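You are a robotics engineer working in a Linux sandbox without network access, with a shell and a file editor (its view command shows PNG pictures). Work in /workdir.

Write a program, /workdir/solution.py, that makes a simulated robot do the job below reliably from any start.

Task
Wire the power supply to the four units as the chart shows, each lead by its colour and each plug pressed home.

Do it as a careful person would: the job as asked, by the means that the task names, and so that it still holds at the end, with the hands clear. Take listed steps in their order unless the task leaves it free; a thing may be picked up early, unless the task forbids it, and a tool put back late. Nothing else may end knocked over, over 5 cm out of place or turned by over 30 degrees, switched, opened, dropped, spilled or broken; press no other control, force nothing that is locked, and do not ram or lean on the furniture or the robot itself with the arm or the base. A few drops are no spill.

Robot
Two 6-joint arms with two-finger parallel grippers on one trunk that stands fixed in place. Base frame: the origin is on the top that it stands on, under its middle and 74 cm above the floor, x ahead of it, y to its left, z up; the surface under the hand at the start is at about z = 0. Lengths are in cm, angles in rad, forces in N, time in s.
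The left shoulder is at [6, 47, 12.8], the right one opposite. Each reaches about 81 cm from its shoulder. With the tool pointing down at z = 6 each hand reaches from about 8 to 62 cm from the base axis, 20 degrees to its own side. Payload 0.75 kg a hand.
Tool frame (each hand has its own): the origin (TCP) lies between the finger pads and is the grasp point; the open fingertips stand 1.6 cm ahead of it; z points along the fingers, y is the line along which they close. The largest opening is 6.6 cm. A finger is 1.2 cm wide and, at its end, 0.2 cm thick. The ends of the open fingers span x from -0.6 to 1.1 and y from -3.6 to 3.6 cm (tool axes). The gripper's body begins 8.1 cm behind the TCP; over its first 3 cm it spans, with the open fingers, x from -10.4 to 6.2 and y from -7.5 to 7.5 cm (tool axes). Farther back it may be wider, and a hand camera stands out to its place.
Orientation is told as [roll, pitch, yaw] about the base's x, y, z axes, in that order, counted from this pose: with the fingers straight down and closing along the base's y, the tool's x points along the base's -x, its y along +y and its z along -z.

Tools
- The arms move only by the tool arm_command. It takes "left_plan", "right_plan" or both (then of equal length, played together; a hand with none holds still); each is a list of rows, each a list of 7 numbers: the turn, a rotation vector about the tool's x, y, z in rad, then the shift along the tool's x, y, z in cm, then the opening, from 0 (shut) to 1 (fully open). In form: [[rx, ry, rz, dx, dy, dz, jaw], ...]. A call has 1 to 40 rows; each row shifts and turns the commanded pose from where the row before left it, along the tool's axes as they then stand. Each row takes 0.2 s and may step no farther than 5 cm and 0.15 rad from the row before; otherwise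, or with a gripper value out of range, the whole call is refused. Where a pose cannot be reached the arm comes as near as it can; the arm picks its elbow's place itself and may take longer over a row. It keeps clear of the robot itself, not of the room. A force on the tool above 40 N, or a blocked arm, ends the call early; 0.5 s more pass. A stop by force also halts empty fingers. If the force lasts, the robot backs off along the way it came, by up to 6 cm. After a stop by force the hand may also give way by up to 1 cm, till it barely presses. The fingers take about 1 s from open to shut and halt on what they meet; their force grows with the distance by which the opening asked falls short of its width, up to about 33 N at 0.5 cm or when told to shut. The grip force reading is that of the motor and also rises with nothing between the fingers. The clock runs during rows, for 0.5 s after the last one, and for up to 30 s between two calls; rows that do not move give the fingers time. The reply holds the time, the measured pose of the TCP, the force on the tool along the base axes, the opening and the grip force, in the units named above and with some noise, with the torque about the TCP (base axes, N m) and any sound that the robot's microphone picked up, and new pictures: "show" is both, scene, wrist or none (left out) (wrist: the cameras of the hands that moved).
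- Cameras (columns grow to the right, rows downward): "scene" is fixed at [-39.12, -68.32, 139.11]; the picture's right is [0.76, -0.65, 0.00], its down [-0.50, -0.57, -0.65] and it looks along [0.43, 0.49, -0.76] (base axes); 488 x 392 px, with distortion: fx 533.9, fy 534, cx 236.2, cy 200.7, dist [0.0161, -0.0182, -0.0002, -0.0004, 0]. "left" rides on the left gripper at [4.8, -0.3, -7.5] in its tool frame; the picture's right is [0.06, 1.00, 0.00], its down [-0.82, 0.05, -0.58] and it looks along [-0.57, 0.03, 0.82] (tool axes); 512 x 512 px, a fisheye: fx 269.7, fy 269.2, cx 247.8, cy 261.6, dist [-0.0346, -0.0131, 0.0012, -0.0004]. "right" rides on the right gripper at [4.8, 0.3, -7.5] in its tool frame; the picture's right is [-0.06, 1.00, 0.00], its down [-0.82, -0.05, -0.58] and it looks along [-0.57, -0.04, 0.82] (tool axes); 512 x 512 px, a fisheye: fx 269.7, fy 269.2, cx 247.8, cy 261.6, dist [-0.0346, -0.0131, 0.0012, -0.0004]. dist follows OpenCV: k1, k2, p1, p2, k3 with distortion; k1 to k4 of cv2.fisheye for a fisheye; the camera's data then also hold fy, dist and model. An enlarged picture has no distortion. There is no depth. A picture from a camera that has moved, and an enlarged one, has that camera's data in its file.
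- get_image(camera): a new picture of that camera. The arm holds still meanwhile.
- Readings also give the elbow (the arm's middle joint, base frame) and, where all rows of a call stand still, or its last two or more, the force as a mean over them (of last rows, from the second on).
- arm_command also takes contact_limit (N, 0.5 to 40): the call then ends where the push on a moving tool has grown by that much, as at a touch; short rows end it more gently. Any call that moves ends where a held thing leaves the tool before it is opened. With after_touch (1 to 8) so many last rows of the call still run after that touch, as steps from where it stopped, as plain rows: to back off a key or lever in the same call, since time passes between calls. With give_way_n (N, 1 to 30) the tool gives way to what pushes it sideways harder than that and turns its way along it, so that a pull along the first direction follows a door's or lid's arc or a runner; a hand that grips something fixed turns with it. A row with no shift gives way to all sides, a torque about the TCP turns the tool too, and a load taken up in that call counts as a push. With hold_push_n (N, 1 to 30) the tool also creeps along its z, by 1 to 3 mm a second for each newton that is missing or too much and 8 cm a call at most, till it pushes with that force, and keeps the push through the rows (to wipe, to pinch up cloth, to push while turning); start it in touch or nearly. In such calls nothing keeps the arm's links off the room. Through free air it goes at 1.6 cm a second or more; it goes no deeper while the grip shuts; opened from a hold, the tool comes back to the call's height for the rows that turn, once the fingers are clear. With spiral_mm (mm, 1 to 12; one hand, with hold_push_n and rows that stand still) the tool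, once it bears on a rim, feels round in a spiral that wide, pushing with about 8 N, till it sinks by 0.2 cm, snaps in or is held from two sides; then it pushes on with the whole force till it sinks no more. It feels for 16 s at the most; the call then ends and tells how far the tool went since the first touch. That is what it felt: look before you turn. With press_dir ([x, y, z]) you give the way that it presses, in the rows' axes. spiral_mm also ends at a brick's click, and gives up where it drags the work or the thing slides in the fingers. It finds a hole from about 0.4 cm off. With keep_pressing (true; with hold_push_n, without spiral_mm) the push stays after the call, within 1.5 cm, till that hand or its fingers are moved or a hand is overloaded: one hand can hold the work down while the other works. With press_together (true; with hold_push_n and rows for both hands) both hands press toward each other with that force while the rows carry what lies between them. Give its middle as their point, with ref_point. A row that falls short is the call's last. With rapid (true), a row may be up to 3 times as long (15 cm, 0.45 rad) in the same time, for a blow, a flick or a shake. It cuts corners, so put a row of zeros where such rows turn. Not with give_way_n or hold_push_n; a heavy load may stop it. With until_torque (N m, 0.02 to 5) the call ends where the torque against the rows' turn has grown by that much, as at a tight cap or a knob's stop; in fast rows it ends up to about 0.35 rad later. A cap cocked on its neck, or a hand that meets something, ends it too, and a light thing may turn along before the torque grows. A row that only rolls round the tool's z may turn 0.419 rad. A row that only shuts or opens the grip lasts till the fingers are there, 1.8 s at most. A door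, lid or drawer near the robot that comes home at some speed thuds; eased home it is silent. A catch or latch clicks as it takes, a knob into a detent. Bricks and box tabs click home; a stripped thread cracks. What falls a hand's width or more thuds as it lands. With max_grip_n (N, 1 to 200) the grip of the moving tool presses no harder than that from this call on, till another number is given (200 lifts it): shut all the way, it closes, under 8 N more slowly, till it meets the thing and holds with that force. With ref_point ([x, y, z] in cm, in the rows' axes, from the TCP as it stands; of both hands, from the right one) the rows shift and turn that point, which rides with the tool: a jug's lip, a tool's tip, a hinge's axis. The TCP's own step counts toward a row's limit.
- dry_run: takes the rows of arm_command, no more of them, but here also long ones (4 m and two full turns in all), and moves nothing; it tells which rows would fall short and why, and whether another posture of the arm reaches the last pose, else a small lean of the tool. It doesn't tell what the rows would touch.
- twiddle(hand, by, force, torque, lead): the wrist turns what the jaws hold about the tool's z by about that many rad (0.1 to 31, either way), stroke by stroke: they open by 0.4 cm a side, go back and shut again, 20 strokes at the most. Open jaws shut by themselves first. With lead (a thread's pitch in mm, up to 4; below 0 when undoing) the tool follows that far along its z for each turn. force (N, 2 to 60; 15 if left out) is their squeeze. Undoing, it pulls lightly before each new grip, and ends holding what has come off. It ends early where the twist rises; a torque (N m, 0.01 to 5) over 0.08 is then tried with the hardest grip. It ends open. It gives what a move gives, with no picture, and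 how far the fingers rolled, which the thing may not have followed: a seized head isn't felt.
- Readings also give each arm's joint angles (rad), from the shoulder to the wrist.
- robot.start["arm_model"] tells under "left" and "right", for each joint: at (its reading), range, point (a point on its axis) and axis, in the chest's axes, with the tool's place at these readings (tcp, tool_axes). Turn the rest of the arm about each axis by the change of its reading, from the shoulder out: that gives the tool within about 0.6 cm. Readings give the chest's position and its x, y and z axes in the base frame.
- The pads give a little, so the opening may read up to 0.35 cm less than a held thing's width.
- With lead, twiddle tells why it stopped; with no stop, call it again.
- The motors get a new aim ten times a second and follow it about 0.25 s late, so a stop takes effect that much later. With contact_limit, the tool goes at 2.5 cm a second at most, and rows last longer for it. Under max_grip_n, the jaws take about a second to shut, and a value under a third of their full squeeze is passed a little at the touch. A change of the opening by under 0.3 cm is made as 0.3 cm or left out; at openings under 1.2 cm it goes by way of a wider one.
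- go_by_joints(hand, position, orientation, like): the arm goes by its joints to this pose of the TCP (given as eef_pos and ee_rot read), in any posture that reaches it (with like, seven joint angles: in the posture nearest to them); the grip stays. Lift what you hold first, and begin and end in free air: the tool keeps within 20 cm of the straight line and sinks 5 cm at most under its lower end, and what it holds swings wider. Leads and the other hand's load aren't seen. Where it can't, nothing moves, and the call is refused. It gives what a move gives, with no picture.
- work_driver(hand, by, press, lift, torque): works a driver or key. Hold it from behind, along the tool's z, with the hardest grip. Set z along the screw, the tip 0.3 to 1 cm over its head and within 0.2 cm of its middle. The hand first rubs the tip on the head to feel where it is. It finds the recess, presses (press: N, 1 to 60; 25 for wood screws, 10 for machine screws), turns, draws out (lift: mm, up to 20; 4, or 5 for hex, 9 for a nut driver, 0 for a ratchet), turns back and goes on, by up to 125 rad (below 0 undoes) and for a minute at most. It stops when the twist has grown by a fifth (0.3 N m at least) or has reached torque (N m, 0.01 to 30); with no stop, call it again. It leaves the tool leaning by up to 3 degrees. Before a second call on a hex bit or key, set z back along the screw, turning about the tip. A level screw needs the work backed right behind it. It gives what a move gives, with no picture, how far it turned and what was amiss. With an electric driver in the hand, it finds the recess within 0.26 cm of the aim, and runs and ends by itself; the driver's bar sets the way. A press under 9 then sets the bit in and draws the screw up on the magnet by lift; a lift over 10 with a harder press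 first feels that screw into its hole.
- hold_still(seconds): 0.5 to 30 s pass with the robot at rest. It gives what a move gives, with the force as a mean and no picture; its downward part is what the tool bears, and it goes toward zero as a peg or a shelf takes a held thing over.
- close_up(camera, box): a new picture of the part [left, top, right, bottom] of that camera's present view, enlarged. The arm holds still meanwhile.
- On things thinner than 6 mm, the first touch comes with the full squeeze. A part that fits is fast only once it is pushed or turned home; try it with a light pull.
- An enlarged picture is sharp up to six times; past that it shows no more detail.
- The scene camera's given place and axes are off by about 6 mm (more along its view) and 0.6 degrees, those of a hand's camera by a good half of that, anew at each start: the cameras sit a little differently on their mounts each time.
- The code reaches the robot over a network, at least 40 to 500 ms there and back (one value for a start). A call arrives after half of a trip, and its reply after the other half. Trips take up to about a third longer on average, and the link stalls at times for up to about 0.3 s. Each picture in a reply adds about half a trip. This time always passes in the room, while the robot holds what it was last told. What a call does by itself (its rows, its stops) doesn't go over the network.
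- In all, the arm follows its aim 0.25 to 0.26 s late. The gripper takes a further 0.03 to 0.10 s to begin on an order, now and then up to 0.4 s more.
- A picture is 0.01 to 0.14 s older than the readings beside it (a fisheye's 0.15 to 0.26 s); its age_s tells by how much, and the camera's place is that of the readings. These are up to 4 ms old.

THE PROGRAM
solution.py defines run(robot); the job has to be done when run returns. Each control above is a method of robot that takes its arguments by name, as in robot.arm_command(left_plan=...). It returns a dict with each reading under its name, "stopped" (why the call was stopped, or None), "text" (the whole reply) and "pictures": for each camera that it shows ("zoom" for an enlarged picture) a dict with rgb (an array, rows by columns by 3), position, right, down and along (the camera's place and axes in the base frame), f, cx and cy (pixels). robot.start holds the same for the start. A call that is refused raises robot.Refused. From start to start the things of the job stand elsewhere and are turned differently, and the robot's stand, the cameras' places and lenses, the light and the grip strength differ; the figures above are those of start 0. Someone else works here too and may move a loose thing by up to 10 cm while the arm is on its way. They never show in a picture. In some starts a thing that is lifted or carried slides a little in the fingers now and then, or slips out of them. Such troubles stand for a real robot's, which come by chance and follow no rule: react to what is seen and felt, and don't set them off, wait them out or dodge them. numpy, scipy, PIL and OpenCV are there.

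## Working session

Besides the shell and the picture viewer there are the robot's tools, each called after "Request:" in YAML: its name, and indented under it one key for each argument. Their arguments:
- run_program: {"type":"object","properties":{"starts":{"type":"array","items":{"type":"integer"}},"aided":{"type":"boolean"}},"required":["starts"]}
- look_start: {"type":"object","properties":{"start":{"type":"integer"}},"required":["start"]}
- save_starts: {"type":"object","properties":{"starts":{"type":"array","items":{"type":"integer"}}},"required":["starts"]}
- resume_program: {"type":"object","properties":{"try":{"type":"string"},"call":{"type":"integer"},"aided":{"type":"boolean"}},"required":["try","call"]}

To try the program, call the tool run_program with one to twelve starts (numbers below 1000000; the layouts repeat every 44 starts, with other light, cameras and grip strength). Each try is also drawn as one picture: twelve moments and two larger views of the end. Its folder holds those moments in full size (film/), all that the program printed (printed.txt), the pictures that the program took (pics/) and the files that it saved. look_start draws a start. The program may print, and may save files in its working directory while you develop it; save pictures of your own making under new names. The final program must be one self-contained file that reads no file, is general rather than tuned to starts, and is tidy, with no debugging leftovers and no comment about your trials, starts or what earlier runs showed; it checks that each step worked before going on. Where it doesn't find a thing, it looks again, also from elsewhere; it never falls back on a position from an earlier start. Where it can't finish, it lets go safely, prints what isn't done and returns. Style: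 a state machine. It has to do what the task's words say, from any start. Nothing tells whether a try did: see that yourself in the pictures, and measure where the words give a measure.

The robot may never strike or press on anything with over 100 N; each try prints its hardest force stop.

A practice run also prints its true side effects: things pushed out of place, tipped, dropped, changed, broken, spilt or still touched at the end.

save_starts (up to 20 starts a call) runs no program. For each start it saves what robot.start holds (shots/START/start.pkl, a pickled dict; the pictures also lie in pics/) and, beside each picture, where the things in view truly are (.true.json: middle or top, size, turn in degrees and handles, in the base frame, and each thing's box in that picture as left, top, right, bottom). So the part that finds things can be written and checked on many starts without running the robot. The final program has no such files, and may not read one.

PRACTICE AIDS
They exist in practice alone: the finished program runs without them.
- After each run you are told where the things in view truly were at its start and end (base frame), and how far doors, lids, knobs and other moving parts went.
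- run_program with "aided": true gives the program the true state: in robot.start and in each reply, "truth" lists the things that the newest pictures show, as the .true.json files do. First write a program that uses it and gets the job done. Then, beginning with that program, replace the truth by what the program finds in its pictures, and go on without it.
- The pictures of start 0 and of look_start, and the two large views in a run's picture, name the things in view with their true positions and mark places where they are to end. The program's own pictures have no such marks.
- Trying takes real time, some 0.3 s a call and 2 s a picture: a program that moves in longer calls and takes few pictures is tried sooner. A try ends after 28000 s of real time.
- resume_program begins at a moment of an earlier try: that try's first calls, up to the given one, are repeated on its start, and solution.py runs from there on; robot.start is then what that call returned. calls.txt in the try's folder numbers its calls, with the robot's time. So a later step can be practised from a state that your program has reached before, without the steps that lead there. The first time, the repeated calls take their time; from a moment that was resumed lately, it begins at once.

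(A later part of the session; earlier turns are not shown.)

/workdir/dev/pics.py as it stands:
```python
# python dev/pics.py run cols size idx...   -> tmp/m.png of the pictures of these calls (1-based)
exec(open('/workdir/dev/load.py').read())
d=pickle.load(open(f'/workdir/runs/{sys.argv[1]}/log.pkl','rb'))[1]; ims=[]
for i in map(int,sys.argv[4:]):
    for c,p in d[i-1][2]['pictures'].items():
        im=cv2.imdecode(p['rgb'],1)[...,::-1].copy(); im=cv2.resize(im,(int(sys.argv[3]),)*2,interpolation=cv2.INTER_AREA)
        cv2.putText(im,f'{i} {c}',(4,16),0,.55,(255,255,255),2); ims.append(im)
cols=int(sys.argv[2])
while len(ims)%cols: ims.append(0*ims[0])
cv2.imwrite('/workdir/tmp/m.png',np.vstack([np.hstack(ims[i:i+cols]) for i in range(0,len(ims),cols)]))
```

```bash
cd /workdir; grep -v "note\|look" runs/018_start15/say.txt | cut -c1-230 | sed -n '8,330p'
```

```text
[30] == find_plugs yellow t=77 wall=152
[34] == make_plan yellow t=85 wall=167
[34] plan left 52 cost 4.4 [33.5  32.56  0.51] HEATER
[34] == pick yellow t=85 wall=168
[36]   loose [33.53 32.63  0.64] ax[-0.98  0.17 -0.11] s0.97 inhand [0.13 0.17 8.33] F -0.3 TRUE [32.9, 32.7, 0.7] y81 t90 [32.2, 28.6, 0.7] y81 t90
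[38]   loose [33.54 32.6   0.64] ax[-0.98  0.16 -0.1 ] s0.97 inhand [ 0.51 -0.34  3.83] F -4.2 TRUE [32.9, 32.7, 0.7] y81 t90 [32.2, 28.6, 0.7] y81 t90
[43]   loose [33.56 32.65  0.54] ax[-0.99  0.16 -0.01] s0.97 inhand [-0.04  0.11  1.77] F 3.7 TRUE [32.9, 32.7, 0.7] y81 t90 [32.2, 28.6, 0.7] y81 t90
[46]   loose [33.56 32.63  0.53] ax[-0.99  0.16 -0.01] s0.97 inhand [-0.12  0.12  0.97] F 3.6 TRUE [32.9, 32.7, 0.7] y81 t90 [32.2, 28.6, 0.7] y81 t90
[47]     grip 0.0 1.14 [34.04 32.48  1.38]
[48]   picked 1.14 [-0.12  0.12  0.97] ax[ 0.8 -0.   0.6] s0.97
[48] == carry yellow t=104 wall=207
[51]   landing [array([15.43, -3.18,  0.  ])]
[51] == insert yellow t=115 wall=258
[53]   held [-0.08  0.02  0.95] ax[ 0.8 -0.   0.6] s0.95 change 0.10 world [30.5   1.05 13.66] ax[ 0.02  0.01 -1.  ] s0.95 tip [0.19 0.23 6.72] TRUE [29.9, 1.0, 13.5] y-19 t2 [19.2, -9.5, 1.4] y125 t56
[56]   held [-0.06  0.02  0.93] ax[0.81 0.   0.59] s0.97 change 0.04 world [30.23  0.9   8.38] ax[ 0.    0.01 -1.  ] s0.97 tip [-0.13  0.07  1.43] TRUE [29.7, 0.9, 8.3] y-19 t1 [19.7, -9.6, 1.0] y112 t76
[57]     nudge [ 0.1  -0.05 -0.54] tip [-0.11 -0.08  0.9 ] F [ 0.7 -0.7  4.2] 1.14
[58]     nudge [ 0.08  0.06 -0.38] tip [-0.05  0.08  0.44] F [ 0.9 -1.2  3.7] 1.14
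[59]     nudge [ 0.04 -0.06 -0.14] tip [-0.05  0.07  0.26] F [-0.2 -0.2  2.7] 1.14
[60]     nudge [ 0.04 -0.05 -0.01] tip [-0.01  0.06  0.07] F [-2.6  2.6  3. ] 1.14
[60]    bear 13.0 [30.62  1.59  7.46]
[61]     nudge [-0.1   0.15 -0.69] tip [-0.   -0.01 -0.1 ] F [-4.8  4.8  6.7] 1.14
[62]     nudge [-0.11  0.22 -0.69] tip [-0.02 -0.01 -0.26] F [-0.8  0.6 11.1] 1.14
[63]     nudge [-0.02  0.08 -0.21] tip [-0.02 -0.01 -0.29] F [ 2.7 -1.4 11.3] 1.14
[64]     nudge [-0.    0.07 -0.19] tip [-0.02 -0.01 -0.32] F [ 0.7  2.7 13.4] 1.14
[64]   pecked 0.32
[64] == press yellow t=128 wall=321
[64]    bear 23 [30.62  1.59  7.46]
[65]     nudge [-0.08  0.22 -0.69] tip [-0.01 -0.01 -0.37] F [-1.7  0.7 14.6] 1.14
[66]     nudge [-0.08  0.22 -0.68] tip [-0.01 -0.01 -0.43] F [ 3.  -2.7 20. ] 1.14
[67]     nudge [-0.04  0.11 -0.33] tip [-0.02 -0.02 -0.45] F [-4.8  4.5 22.9] 1.14
[67]    bear 25 [30.57  1.45  7.46]
[68]     nudge [-0.03 -0.09  0.  ] tip [-0.02 -0.02 -0.45] F [-4.8  3.9 21.5] 1.14
[69]     nudge [-0.03 -0.09  0.  ] tip [-0.02 -0.02 -0.47] F [-5.8  6.8 22.7] 1.14
[70]     nudge [-0.03 -0.09  0.  ] tip [-0.01 -0.01 -0.7 ] F [-4.1  3.6 21.7] 1.14
[71]     nudge [-0.03 -0.09  0.  ] tip [-0.03 -0.01 -0.86] F [-4.   4.6 22.3] 1.14
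[72]     nudge [-0.03 -0.1   0.  ] tip [-0.02 -0.01 -0.86] F [-4.4  4.9 21.7] 1.14
[73]     nudge [-0.03 -0.1   0.  ] tip [-0.02 -0.01 -0.86] F [-9.4 10.3 22. ] 1.14
[74]     nudge [-0.03 -0.1   0.  ] tip [-0.02 -0.   -0.86] F [-3.5 11.4 24.9] 1.14
[75]     nudge [-0.03 -0.11  0.  ] tip [-0.02 -0.   -0.86] F [-2.7 11.8 25.6] 1.14
[76]     nudge [-0.03 -0.11  0.  ] tip [-0.02 -0.01 -0.86] F [-4.9 14.5 26.1] 1.14
[77]     nudge [-0.04 -0.1   0.  ] tip [-0.03 -0.02 -0.89] F [-2.2 15.8 27.7] 1.17
[78]     nudge [-0.03 -0.1   0.  ] tip [-0.03 -0.03 -0.89] F [-2.5 14.9 28.6] 1.14
[78]    bear 29 [30.57  1.45  7.46]
[79]     nudge [-0.03 -0.08 -0.04] tip [-0.05 -0.05 -0.94] F [-8.9 19.8 26.4] 1.14
[80]     nudge [-0.05  0.01 -0.28] tip [-0.04 -0.05 -0.96] F [-7.2 19.1 29.2] 1.14
[81]     nudge [-0.01 -0.07  0.  ] tip [-0.05 -0.06 -0.99] F [-12.3  22.5  28. ] 1.14
[83]     relax ['stops so far: 1, the hardest at 40 N', "stopped in row 2 (left hand): the force on the tool changed by as much as was asked; the commanded pose now lies on the row's line, as far along as the tool got"] [30.6   1.
[85]   held [-0.14  0.02  0.81] ax[0.78 0.01 0.62] s0.97 change 0.15 world [30.37  0.83  6.04] ax[-0.01 -0.04 -1.  ] s0.97 tip [ 0.04 -0.06 -0.9 ] TRUE [29.9, 0.9, 6.0] y-18 t1 [19.8, -9.7, 0.7] y96 t90
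[85] == release yellow t=150 wall=420
[86]     relax ['stops so far: 1, the hardest at 40 N', "stopped in row 2 (left hand): the force on the tool changed by as much as was asked; the commanded pose now lies on the row's line, as far along as the tool got"] [30.61  1.
[87]     grip 2.6 2.64 [30.64  1.53  6.37]
[88] == inspect yellow t=156 wall=432
[90]   seated HEATER [30.31  0.6   5.92] ax[ 0.07  0.19 -0.98] s0.97 gap 0.00 dist 15 TRUE [29.9, 0.9, 6.0] y-18 t1 [19.8, -9.7, 0.7] y96 t90
[90] == choose_lead yellow t=156 wall=435
[90] == find_plugs yellow t=156 wall=435
[95] == make_plan yellow t=165 wall=452
[95] plan right 52 cost 4.0 [20.19 -9.9   0.67] C
[95] == pick yellow t=165 wall=452
[98]   loose [20.2  -9.75  0.64] ax[-0.99 -0.1  -0.09] s0.97 inhand [-0.23  0.05  8.05] F 2.8 TRUE [29.9, 0.9, 6.0] y-18 t1 [19.8, -9.7, 0.7] y96 t90
[100] !! SETBACK pick the yellow plug is not where it was ['stops so far: 1, the hardest at 40 N']
[100] == recover yellow t=176 wall=477
[101]     relax ['stops so far: 1, the hardest at 40 N'] [22.64 -9.7   3.21] [2.9 4.1 2.2]
[102]     grip 2.6 2.6 [22.63 -9.71  3.2 ]
[103] == choose_lead yellow t=181 wall=484
[103] == find_plugs yellow t=181 wall=484
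[107] == inspect yellow t=186 wall=499
[109]   seated HEATER [30.39  0.9   5.98] ax[-0.03 -0.03 -1.  ] s0.97 gap 0.03 dist 27 TRUE [29.9, 0.9, 6.0] y-18 t1 [14.8, -6.6, 0.7] y90 t90
[109] == choose_lead yellow t=186 wall=506
[109] == find_plugs yellow t=186 wall=506
[113] == make_plan yellow t=196 wall=519
[113] plan right 52 cost 2.7 [15.2  -6.68  0.87] C
[113] == pick yellow t=196 wall=519
[115]   loose [15.1  -6.65  0.64] ax[-0.99  0.01 -0.1 ] s0.97 inhand [-0.25 -0.12  8.43] F 3.6 TRUE [29.9, 0.9, 6.0] y-18 t1 [14.8, -6.6, 0.7] y90 t90
[117]   loose [15.08 -6.65  0.64] ax[-0.99  0.01 -0.11] s0.97 inhand [0.57 0.3  3.3 ] F -4.2 TRUE [29.9, 0.9, 6.0] y-18 t1 [14.7, -6.6, 0.7] y90 t90
[122] !! SETBACK pick the yellow plug is not where it was ['stops so far: 1, the hardest at 40 N']
[122] == recover yellow t=207 wall=566
[123]     relax ['stops so far: 1, the hardest at 40 N'] [15.78 -6.54  1.99] [2.  2.8 4.2]
[124]     grip 2.6 2.6 [15.78 -6.54  1.99]
[125] == choose_lead yellow t=212 wall=589
[125] == find_plugs yellow t=212 wall=589
[129] == make_plan yellow t=217 wall=607
[129] plan right 52 cost 3.3 [13.2  -5.54  0.67] C
[129] == pick yellow t=217 wall=607
[131]   loose [13.16 -5.61  0.64] ax[-0.99  0.07 -0.13] s0.97 inhand [-0.13  0.23  7.69] F 0.5 TRUE [29.9, 0.9, 6.0] y-18 t1 [12.8, -5.5, 0.7] y87 t89
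[133]   loose [13.12 -5.58  0.64] ax[-0.99  0.07 -0.11] s0.97 inhand [ 0.53 -0.27  3.95] F -2.2 TRUE [29.9, 0.9, 6.0] y-18 t1 [12.8, -5.5, 0.6] y86 t90
[138]   loose [13.2  -5.56  0.61] ax[-1.    0.04 -0.02] s0.97 inhand [-0.19 -0.23  1.77] F 4.9 TRUE [29.9, 0.9, 6.0] y-18 t1 [12.9, -5.5, 0.7] y88 t90
[141]   loose [14.04 -5.34  0.58] ax[-0.99  0.13 -0.03] s0.97 inhand [-0.9   0.47  0.46] F 4.7 TRUE [29.9, 0.9, 6.0] y-18 t1 [13.7, -5.3, 0.7] y83 t90
[144]   loose [14.75 -5.22  0.57] ax[-0.99  0.14 -0.02] s0.97 inhand [-1.    0.38  0.39] F 3.3 TRUE [29.9, 0.9, 6.0] y-18 t1 [14.4, -5.2, 0.7] y82 t90
[144] !! SETBACK pick the yellow plug lies too close to something ['stops so far: 1, the hardest at 40 N']
[144] == recover yellow t=235 wall=686
[145]     relax ['stops so far: 1, the hardest at 40 N'] [14.03 -5.49  1.48] [-1.  -2.3  2.1]
[146]     grip 2.6 2.6 [14.01 -5.48  1.47]
[147] == choose_lead yellow t=241 wall=705
[147] == find_plugs yellow t=241 wall=705
[151] == make_plan yellow t=247 wall=737
[151] plan right 52 cost 2.7 [15.25 -4.53  0.79] C
[151] == pick yellow t=247 wall=737
[153]   loose [15.22 -4.46  0.64] ax[-0.96  0.23 -0.13] s0.97 inhand [-0.39  0.29  8.22] F 5.0 TRUE [29.9, 0.9, 6.0] y-18 t1 [14.9, -4.4, 0.7] y78 t89
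[155]   loose [15.2  -4.41  0.64] ax[-0.97  0.23 -0.08] s0.97 inhand [ 0.2  -0.4   4.36] F 4.3 TRUE [29.9, 0.9, 6.0] y-18 t1 [14.9, -4.4, 0.7] y78 t89
[160]   loose [15.   -4.41  0.56] ax[-0.98  0.19 -0.01] s0.97 inhand [0.16 0.04 1.43] F 5.1 TRUE [29.9, 0.9, 6.0] y-18 t1 [14.6, -4.4, 0.7] y79 t90
[161]     grip 0.0 1.17 [15.89 -4.66  1.65]
[162]   picked 1.17 [0.16 0.04 1.43] ax[ 0.82 -0.04  0.56] s0.97
[162] == carry yellow t=264 wall=795
[163]   landing [array([15.25, -4.53,  0.79])]
[163] == insert yellow t=269 wall=825
[165]   held [0.16 0.06 1.46] ax[0.83 0.02 0.56] s0.90 change 0.16 world [39.29  6.65 12.56] ax[-0.08 -0.02 -1.  ] s0.90 tip [-1.14  0.04  5.73] TRUE [29.9, 0.9, 6.0] y-18 t1 [38.9, 6.8, 12.6] y-115 t5
[168]   held [1.12 0.03 0.62] ax[ 0.93 -0.02  0.36] s0.62 change 1.76 world [40.33  5.72  8.83] ax[ 0.07 -0.2  -0.98] s0.62 tip [ 0.23 -1.32  2.03] TRUE [29.9, 0.9, 6.0] y-17 t1 [39.8, 7.1, 9.2] y-115 t1
[168] !! SETBACK insert the yellow plug has turned too far in the fingers ['stops so far: 1, the hardest at 40 N']
[168] == recover yellow t=272 wall=853
[169]     relax ['stops so far: 1, the hardest at 40 N'] [40.04  6.01  9.79] [-0.8 -0.7  3. ]
[170] == relay yellow t=276 wall=873
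[174]     relax ['stops so far: 1, the hardest at 40 N'] [17.14 -3.3   1.93] [-1.2 -1.4  3.5]
[175]     grip 2.6 2.55 [17.1  -3.28  1.93]
[176] == choose_lead yellow t=289 wall=953
[176] == find_plugs blue t=289 wall=953
[185] == make_plan blue t=310 wall=1004
[185] plan left 52 cost 4.4 [39.56 39.8   0.67] PUMP
[185] == pick blue t=310 wall=1005
[187]   loose [39.42 39.77  0.41] ax[-0.94 -0.34 -0.06] s0.97 inhand [-0.01 -0.22  7.9 ] F 1.4 TRUE [37.4, 43.8, 0.7] y110 t90 [38.8, 39.9, 0.7] y110 t90
[189]   loose [39.5  39.79  0.46] ax[-0.94 -0.34 -0.07] s0.97 inhand [ 0.61 -0.12  4.1 ] F -4.0 TRUE [37.4, 43.8, 0.7] y110 t90 [38.8, 39.9, 0.7] y110 t90
[194]   loose [39.49 39.9   0.47] ax[-0.94 -0.34 -0.01] s0.97 inhand [0.04 0.02 1.56] F -3.2 TRUE [37.4, 43.8, 0.7] y110 t90 [38.8, 39.9, 0.7] y110 t90
[195]     grip 0.0 1.12 [40.34 40.07  1.74]
[196]   picked 1.12 [0.04 0.02 1.56] ax[ 0.83 -0.    0.56] s0.97
[196] == carry blue t=326 wall=1048
[199]   landing [array([18.64, 28.34,  0.  ])]
[199] == insert blue t=336 wall=1086
[201]   held [0.04 0.03 1.55] ax[0.83 0.   0.56] s0.92 change 0.03 world [31.77 21.04 12.85] ax[-0.01  0.02 -1.  ] s0.92 tip [-0.25  0.53  5.95] TRUE [22.9, 23.5, 1.6] y13 t49 [31.3, 21.1, 12.8] y91 t2
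[204]   held [0.03 0.03 1.57] ax[0.84 0.   0.54] s0.96 change 0.02 world [32.18 20.15  8.65] ax[-0.02 -0.01 -1.  ] s0.96 tip [ 0.13 -0.41  1.76] TRUE [23.0, 22.2, 1.7] y75 t47 [31.7, 20.2, 8.6] y91 t1
[205]     nudge [-0.1   0.3  -0.79] tip [ 0.14 -0.12  1.01] F [ 1.5 -1.1  4. ] 1.12
[206]     nudge [-0.11  0.09 -0.46] tip [ 0.01 -0.11  0.51] F [ 0.6 -0.2  3.7] 1.12
[207]     nudge [-0.01  0.08 -0.2 ] tip [-0.03  0.1   0.36] F [ 0.  -1.8  3.8] 1.12
[208]     nudge [ 0.02 -0.08 -0.08] tip [-0.03  0.1   0.36] F [-0.3 -1.8  4.1] 1.12
[209]     nudge [ 0.03 -0.07 -0.12] tip [-0.06  0.12  0.12] F [-0.9  1.3  4.6] 1.12
[210]     nudge [ 0.04 -0.09  0.06] tip [-0.06  0.13  0.1 ] F [-1.4  3.1  2.5] 1.12
[210]    bear 13.0 [30.69 20.51  7.76]
[211]     nudge [-0.09  0.05 -0.4 ] tip [-0.04  0.07 -0.13] F [-0.8  3.1  5.1] 1.14
[212]     nudge [-0.1  0.1 -0.4] tip [-0.05  0.02 -0.33] F [-1.5 -2.3  7.8] 1.12
[213]     nudge [-0.1   0.1  -0.33] tip [-0.03  0.01 -0.36] F [-0.8 -1.6 11.7] 1.12
[214]     nudge [-0.02  0.02 -0.08] tip [-0.01  0.01 -0.44] F [-1.5  3.  12. ] 1.12
[215]     nudge [-0.02  0.01 -0.06] tip [-0.    0.01 -0.44] F [-0.2  0.2 12.3] 1.12
[215]   pecked 0.44
[215] == press blue t=352 wall=1157
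[215]    bear 23 [30.69 20.51  7.76]
[216]     nudge [-0.14  0.12 -0.4 ] tip [-0.03  0.03 -0.48] F [ 0.4  2.9 14.8] 1.12
[217]     nudge [-0.12  0.11 -0.4 ] tip [-0.05  0.02 -0.53] F [ 1.3  2.9 17.1] 1.12
[218]     nudge [-0.1   0.11 -0.37] tip [-0.17  0.01 -0.91] F [ 3.2  2.6 19.7] 1.12
[219]     nudge [0.11 0.   0.  ] tip [-0.15  0.01 -0.91] F [ 1.5  1.6 21.8] 1.12
[220]     nudge [0.11 0.   0.  ] tip [-0.14 -0.   -0.92] F [-2.  -0.3 22.1] 1.12
[221]     nudge [0.1  0.01 0.  ] tip [-0.   -0.   -0.99] F [-4.1  4.5 24.1] 1.12
[221]    bear 27 [30.69 20.51  7.76]
[222]     nudge [-0.06  0.06 -0.18] tip [-0.    0.01 -1.  ] F [-3.5  2.7 21.4] 1.12
[223]     nudge [-0.12  0.11 -0.35] tip [-0.01  0.02 -1.02] F [-5.8  3.5 27.7] 1.12
[224]     relax ['stops so far: 1, the hardest at 40 N'] [30.69 20.52  6.73] [-0.9  1.   6.9]
[226]   held [-0.15  0.04  1.62] ax[0.82 0.01 0.57] s0.97 change 0.24 world [32.13 20.56  5.97] ax[ 0.03  0.   -1.  ] s0.97 tip [ 0.18  0.02 -0.9 ] TRUE [23.3, 21.5, 1.7] y101 t47 [31.5, 20.6, 6.0] y91 t0
[226] == release blue t=364 wall=1213
[227]     relax ['stops so far: 1, the hardest at 40 N'] [30.69 20.53  6.72] [-1.2  0.5  6.2]
[228]     grip 2.6 2.64 [30.69 20.53  6.72]
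[229] == inspect blue t=370 wall=1233
[231]   seated PUMP [32.27 20.6   5.93] ax[-0.18  0.   -0.98] s0.97 gap 0.00 dist 16 TRUE [23.3, 21.5, 1.7] y101 t47 [31.5, 20.6, 6.0] y91 t0
[231] == choose_lead blue t=370 wall=1238
[231] snaps [(30, 0), (90, 1), (103, 1), (109, 1), (125, 1), (147, 1), (176, 1), (231, 2)] wall 1238
```

View /workdir/runs/018_start15/film.png

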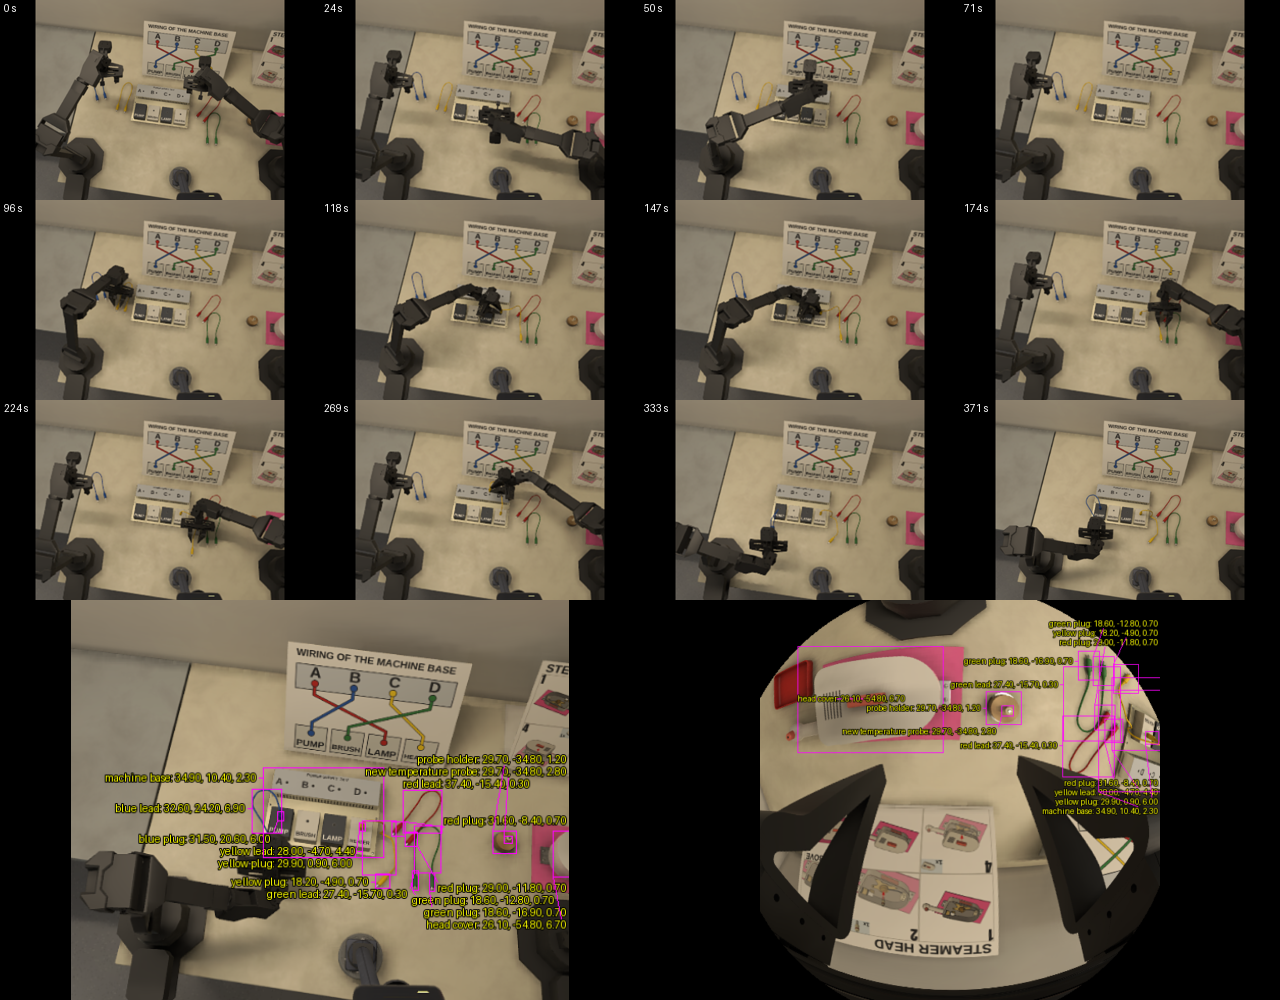

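```bash
cd /workdir && python dev/pics.py 018_start15 4 384 98 100 115 117 121 122 133 137 140 164 167 168; grep -v "note\|look" runs/018_start3/say.txt | cut -c1-200 | sed -n '8,330p'
```

```text
[32] == find_plugs yellow t=69 wall=140
[36] == make_plan yellow t=79 wall=159
[36] plan left 52 cost 6.2 [15.73 24.1   0.71] HEATER
[36] == pick yellow t=79 wall=160
[38]   loose [15.71 24.11  0.64] ax[-0.87 -0.49 -0.07] s0.97 inhand [0.25 0.23 8.46] F 5.2 TRUE [15.7, 24.1, 0.7] y119 t90 [17.8, 20.5, 0.7] y119 t90
[40]   loose [15.73 24.14  0.64] ax[-0.87 -0.49 -0.09] s0.97 inhand [ 0.23 -0.04  4.19] F -0.4 TRUE [15.7, 24.1, 0.7] y119 t90 [17.8, 20.5, 0.7] y119 t90
[45]   loose [15.72 24.2   0.64] ax[-0.87 -0.49 -0.02] s0.97 inhand [0.11 0.06 1.27] F 4.6 TRUE [15.7, 24.1, 0.7] y119 t90 [17.8, 20.5, 0.7] y119 t90
[46]     grip 0.0 1.16 [16.38 24.53  1.54]
[47]   picked 1.16 [0.11 0.06 1.27] ax[0.83 0.   0.55] s0.97
[47] == carry yellow t=97 wall=194
[50]   landing [array([43.89, -8.28,  0.  ])]
[50] == insert yellow t=107 wall=246
[52]   held [0.19 0.02 1.1 ] ax[ 0.84 -0.    0.55] s0.97 change 0.21 world [32.84  2.54 12.52] ax[-0.01  0.02 -1.  ] s0.97 tip [-0.09 -0.1   5.66] TRUE [32.7, 2.5, 12.6] y61 t2 [47.7, -5.9, 1.4] y-123
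[55]   held [0.18 0.02 1.12] ax[ 0.84 -0.    0.54] s0.97 change 0.01 world [33.04  2.59  9.72] ax[ 0.   -0.02 -1.  ] s0.97 tip [ 0.15 -0.13  2.86] TRUE [32.9, 2.6, 9.7] y61 t1 [47.6, -7.2, 1.3] y-139 
[56]     nudge [-0.11  0.09 -1.62] tip [0.05 0.15 1.31] F [-0.8 -3.1  4.1] 1.16
[57]     nudge [-0.03 -0.11 -0.68] tip [0.06 0.2  0.33] F [-0.3  2.8  2.8] 1.16
[58]     nudge [-0.05 -0.15 -0.06] tip [0.05 0.22 0.26] F [-0.5  4.9  3.5] 1.16
[59]     nudge [-0.04 -0.17 -0.  ] tip [-0.06  0.1  -0.01] F [-1.7  9.5  2.9] 1.18
[60]     nudge [ 0.05 -0.07  0.15] tip [-0.07  0.09 -0.01] F [-2.5  7.5  0.7] 1.16
[61]     nudge [ 0.05 -0.07  0.16] tip [-0.06  0.09  0.01] F [-3.3 11.   1.4] 1.16
[61]    bear 13.0 [32.16  3.08  7.62]
[62]     nudge [-0.1   0.17 -0.69] tip [-0.03  0.01  0.02] F [-3.8  4.2  6.3] 1.16
[63]     nudge [-0.13  0.22 -0.7 ] tip [-0.02  0.02 -0.24] F [-4.5  3.1  8.7] 1.16
[64]     nudge [-0.09  0.13 -0.48] tip [-0.02  0.03 -0.32] F [-1.5  1.8 10.5] 1.16
[65]     nudge [-0.05  0.05 -0.28] tip [-0.02  0.03 -0.37] F [-1.   1.4 12.7] 1.16
[65]   pecked 0.37
[65] == press yellow t=121 wall=308
[65]    bear 23 [32.16  3.08  7.62]
[66]     nudge [-0.14  0.18 -0.7 ] tip [-0.01  0.01 -0.5 ] F [-0.7  3.9 15.4] 1.16
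[67]     nudge [-0.14  0.2  -0.7 ] tip [ 0.    0.04 -0.94] F [ 0.   0.2 15.5] 1.16
[68]     nudge [-0.16  0.19 -0.69] tip [ 0.    0.04 -0.94] F [-1.8  6.  23. ] 1.16
[68]    bear 27 [32.16  3.08  7.62]
[69]     nudge [-0.1   0.11 -0.44] tip [ 0.    0.03 -0.95] F [-2.5  6.2 26.6] 1.16
[70]     relax [] [32.17  3.11  6.66] [0.6 3.4 2.1]
[72]   held [0.08 0.03 1.18] ax[0.82 0.   0.57] s0.97 change 0.20 world [33.01  2.65  5.97] ax[ 0.04 -0.01 -1.  ] s0.97 tip [ 0.17 -0.08 -0.88] TRUE [32.8, 2.6, 6.0] y57 t0 [47.2, -9.4, 1.1] y-159 t65
[72] == release yellow t=129 wall=346
[73]     relax [] [32.16  3.11  6.67] [-3.5  1.7  5. ]
[74]     grip 2.6 2.56 [32.17  3.13  6.63]
[75] == inspect yellow t=134 wall=358
[77]   seated HEATER [33.08  2.53  6.  ] ax[-0.12  0.08 -0.99] s0.92 gap 0.07 dist 16 TRUE [32.8, 2.6, 6.0] y57 t0 [47.2, -9.4, 1.1] y-159 t65
[77] == choose_lead yellow t=134 wall=361
[77] == find_plugs yellow t=134 wall=361
[82] == inspect yellow t=145 wall=385
[85]   seated HEATER [32.87  2.74  5.85] ax[ 0.   -0.07 -1.  ] s0.96 gap -0.09 dist 25 TRUE [32.8, 2.6, 6.0] y57 t0 [47.2, -9.4, 1.1] y-159 t65
[85] == choose_lead yellow t=151 wall=401
[85] == find_plugs yellow t=151 wall=401
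[89] == make_plan yellow t=158 wall=414
[89] plan right 52 cost 4.0 [47.44 -9.29  1.02] C
[89] == pick yellow t=158 wall=414
[91]   loose [47.35 -9.34  1.18] ax[ 0.27 -0.85 -0.46] s0.97 inhand [ 0.12 -0.06  8.19] F -3.2 TRUE [32.8, 2.6, 6.0] y57 t0 [47.2, -9.4, 1.1] y-159 t65
[93]   loose [47.39 -9.34  0.94] ax[ 0.27 -0.88 -0.4 ] s0.97 inhand [ 0.55 -0.24  3.15] F -1.1 TRUE [32.8, 2.6, 6.0] y57 t0 [47.2, -9.4, 1.1] y-159 t65
[98]   loose [47.28 -9.38  0.98] ax[ 0.27 -0.86 -0.43] s0.97 inhand [0.18 0.03 1.21] F 1.0 TRUE [32.8, 2.6, 6.0] y57 t0 [47.2, -9.4, 1.1] y-159 t65
[99]     grip 0.0 1.16 [47.03 -8.93  2.08]
[100]   picked 1.16 [0.18 0.03 1.21] ax[0.77 0.   0.64] s0.97
[100] == carry yellow t=172 wall=445
[101]   landing [array([47.44, -9.29,  1.02])]
[101] == insert yellow t=175 wall=461
[103]   held [0.15 0.03 1.23] ax[0.78 0.01 0.63] s0.97 change 0.02 world [42.58  8.92 13.35] ax[-0.   -0.03 -1.  ] s0.97 tip [ 0.2  -0.37  6.48] TRUE [32.8, 2.6, 6.0] y57 t0 [42.5, 8.9, 13.5] y-154 t2
[106]   held [0.15 0.02 1.22] ax[0.78 0.   0.63] s0.97 change 0.01 world [42.16  9.49  9.16] ax[ 0.01  0.02 -1.  ] s0.97 tip [-0.19  0.32  2.28] TRUE [32.8, 2.6, 6.0] y57 t0 [42.1, 9.4, 9.2] y-154 t1
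[107]     nudge [ 0.14 -0.24 -1.19] tip [-0.18  0.12  1.15] F [2.6 2.  4.8] 1.15
[108]     nudge [ 0.13 -0.09 -0.56] tip [-0.21  0.15  0.4 ] F [0.4 1.2 4. ] 1.15
[109]     nudge [ 0.15 -0.11 -0.11] tip [-0.03  0.05  0.38] F [2.8 2.7 4.1] 1.15
[109]    bear 13.0 [42.39  8.36  7.76]
[110]     nudge [-0.14 -0.23 -1.08] tip [ 0.01 -0.09 -0.11] F [-2.1 -1.2  5.4] 1.15
[111]     nudge [-0.18 -0.16 -1.07] tip [-0.04 -0.1  -0.43] F [4.5 5.  8.8] 1.18
[112]     nudge [-0.08 -0.08 -0.72] tip [-0.04 -0.08 -0.52] F [-2.6 -2.3 12.4] 1.18
[112]   pecked 0.52
[112] == press yellow t=186 wall=509
[112]    bear 23 [42.39  8.36  7.76]
[113]     nudge [-0.14 -0.16 -1.07] tip [-0.08 -0.04 -0.96] F [-8.5 -7.6 13.9] 1.18
[114]     nudge [-0.12 -0.21 -1.07] tip [-0.08 -0.02 -0.97] F [ 2.7  1.  21.8] 1.18
[115]     nudge [ 0.02 -0.03 -0.2 ] tip [-0.07  0.01 -0.97] F [ 2.4 -0.8 23. ] 1.18
[115]    bear 27 [42.39  8.36  7.76]
[116]     nudge [-0.06 -0.14 -0.68] tip [-0.08  0.04 -0.99] F [-9.1 -9.8 24. ] 1.18
[117]     nudge [-0.02 -0.13 -0.51] tip [-0.07  0.05 -1.  ] F [-5.  -5.7 26.5] 1.18
[118]     nudge [ 0.04 -0.06 -0.09] tip [-0.07  0.08 -1.03] F [-1.9 -2.9 26.3] 1.18
[119]     nudge [ 0.03 -0.09 -0.12] tip [-0.08  0.1  -1.05] F [-1.  -2.  28.7] 1.18
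[120]     nudge [ 0.06 -0.08  0.  ] tip [-0.08  0.1  -1.05] F [-11.5 -10.9  25.7] 1.18
[121]     nudge [ 0.06 -0.08  0.  ] tip [-0.07  0.09 -1.05] F [-6.8 -7.9 26.8] 1.18
[122]     nudge [ 0.06 -0.08  0.  ] tip [-0.06  0.11 -1.06] F [-1.1  0.9 26.7] 1.18
[123]     nudge [ 0.06 -0.08  0.  ] tip [-0.07  0.11 -1.06] F [ 0.6  3.3 27.2] 1.18
[124]     nudge [ 0.06 -0.08  0.  ] tip [-0.07  0.11 -1.06] F [-7.5 -4.1 24.8] 1.18
[125]     nudge [ 0.06 -0.08  0.  ] tip [-0.07  0.11 -1.06] F [-4.1 -1.  24.6] 1.18
[126]     nudge [ 0.06 -0.08  0.  ] tip [-0.07  0.11 -1.07] F [-8.3 -4.  23.8] 1.18
[127]     nudge [ 0.06 -0.08  0.  ] tip [-0.07  0.1  -1.07] F [-5.2 -0.9 23.4] 1.18
[128]     relax [] [42.31  8.45  6.72] [-4.5 -5.4  0. ]
[130]   held [0.11 0.02 1.14] ax[0.77 0.   0.64] s0.97 change 0.08 world [42.3   9.26  5.92] ax[ 0.    0.01 -1.  ] s0.97 tip [-0.04 -0.01 -0.89] TRUE [32.8, 2.6, 6.0] y58 t0 [42.2, 9.2, 6.0] y-150 t0
[130] == release yellow t=205 wall=616
[131]     relax [] [42.32  8.44  6.73] [-0.5 -1.2  0.1]
[132]     grip 2.6 2.57 [42.36  8.36  6.64]
[133] == inspect yellow t=210 wall=628
[135]   seated C [42.34  9.39  5.99] ax[ 0.01 -0.12 -0.99] s0.97 gap 0.06 dist 16 TRUE [32.8, 2.7, 6.0] y58 t0 [42.2, 9.2, 6.0] y-150 t0
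[135] == choose_lead yellow t=210 wall=630
[135] snaps [(32, 0), (77, 1), (85, 1), (135, 2)] wall 630
```

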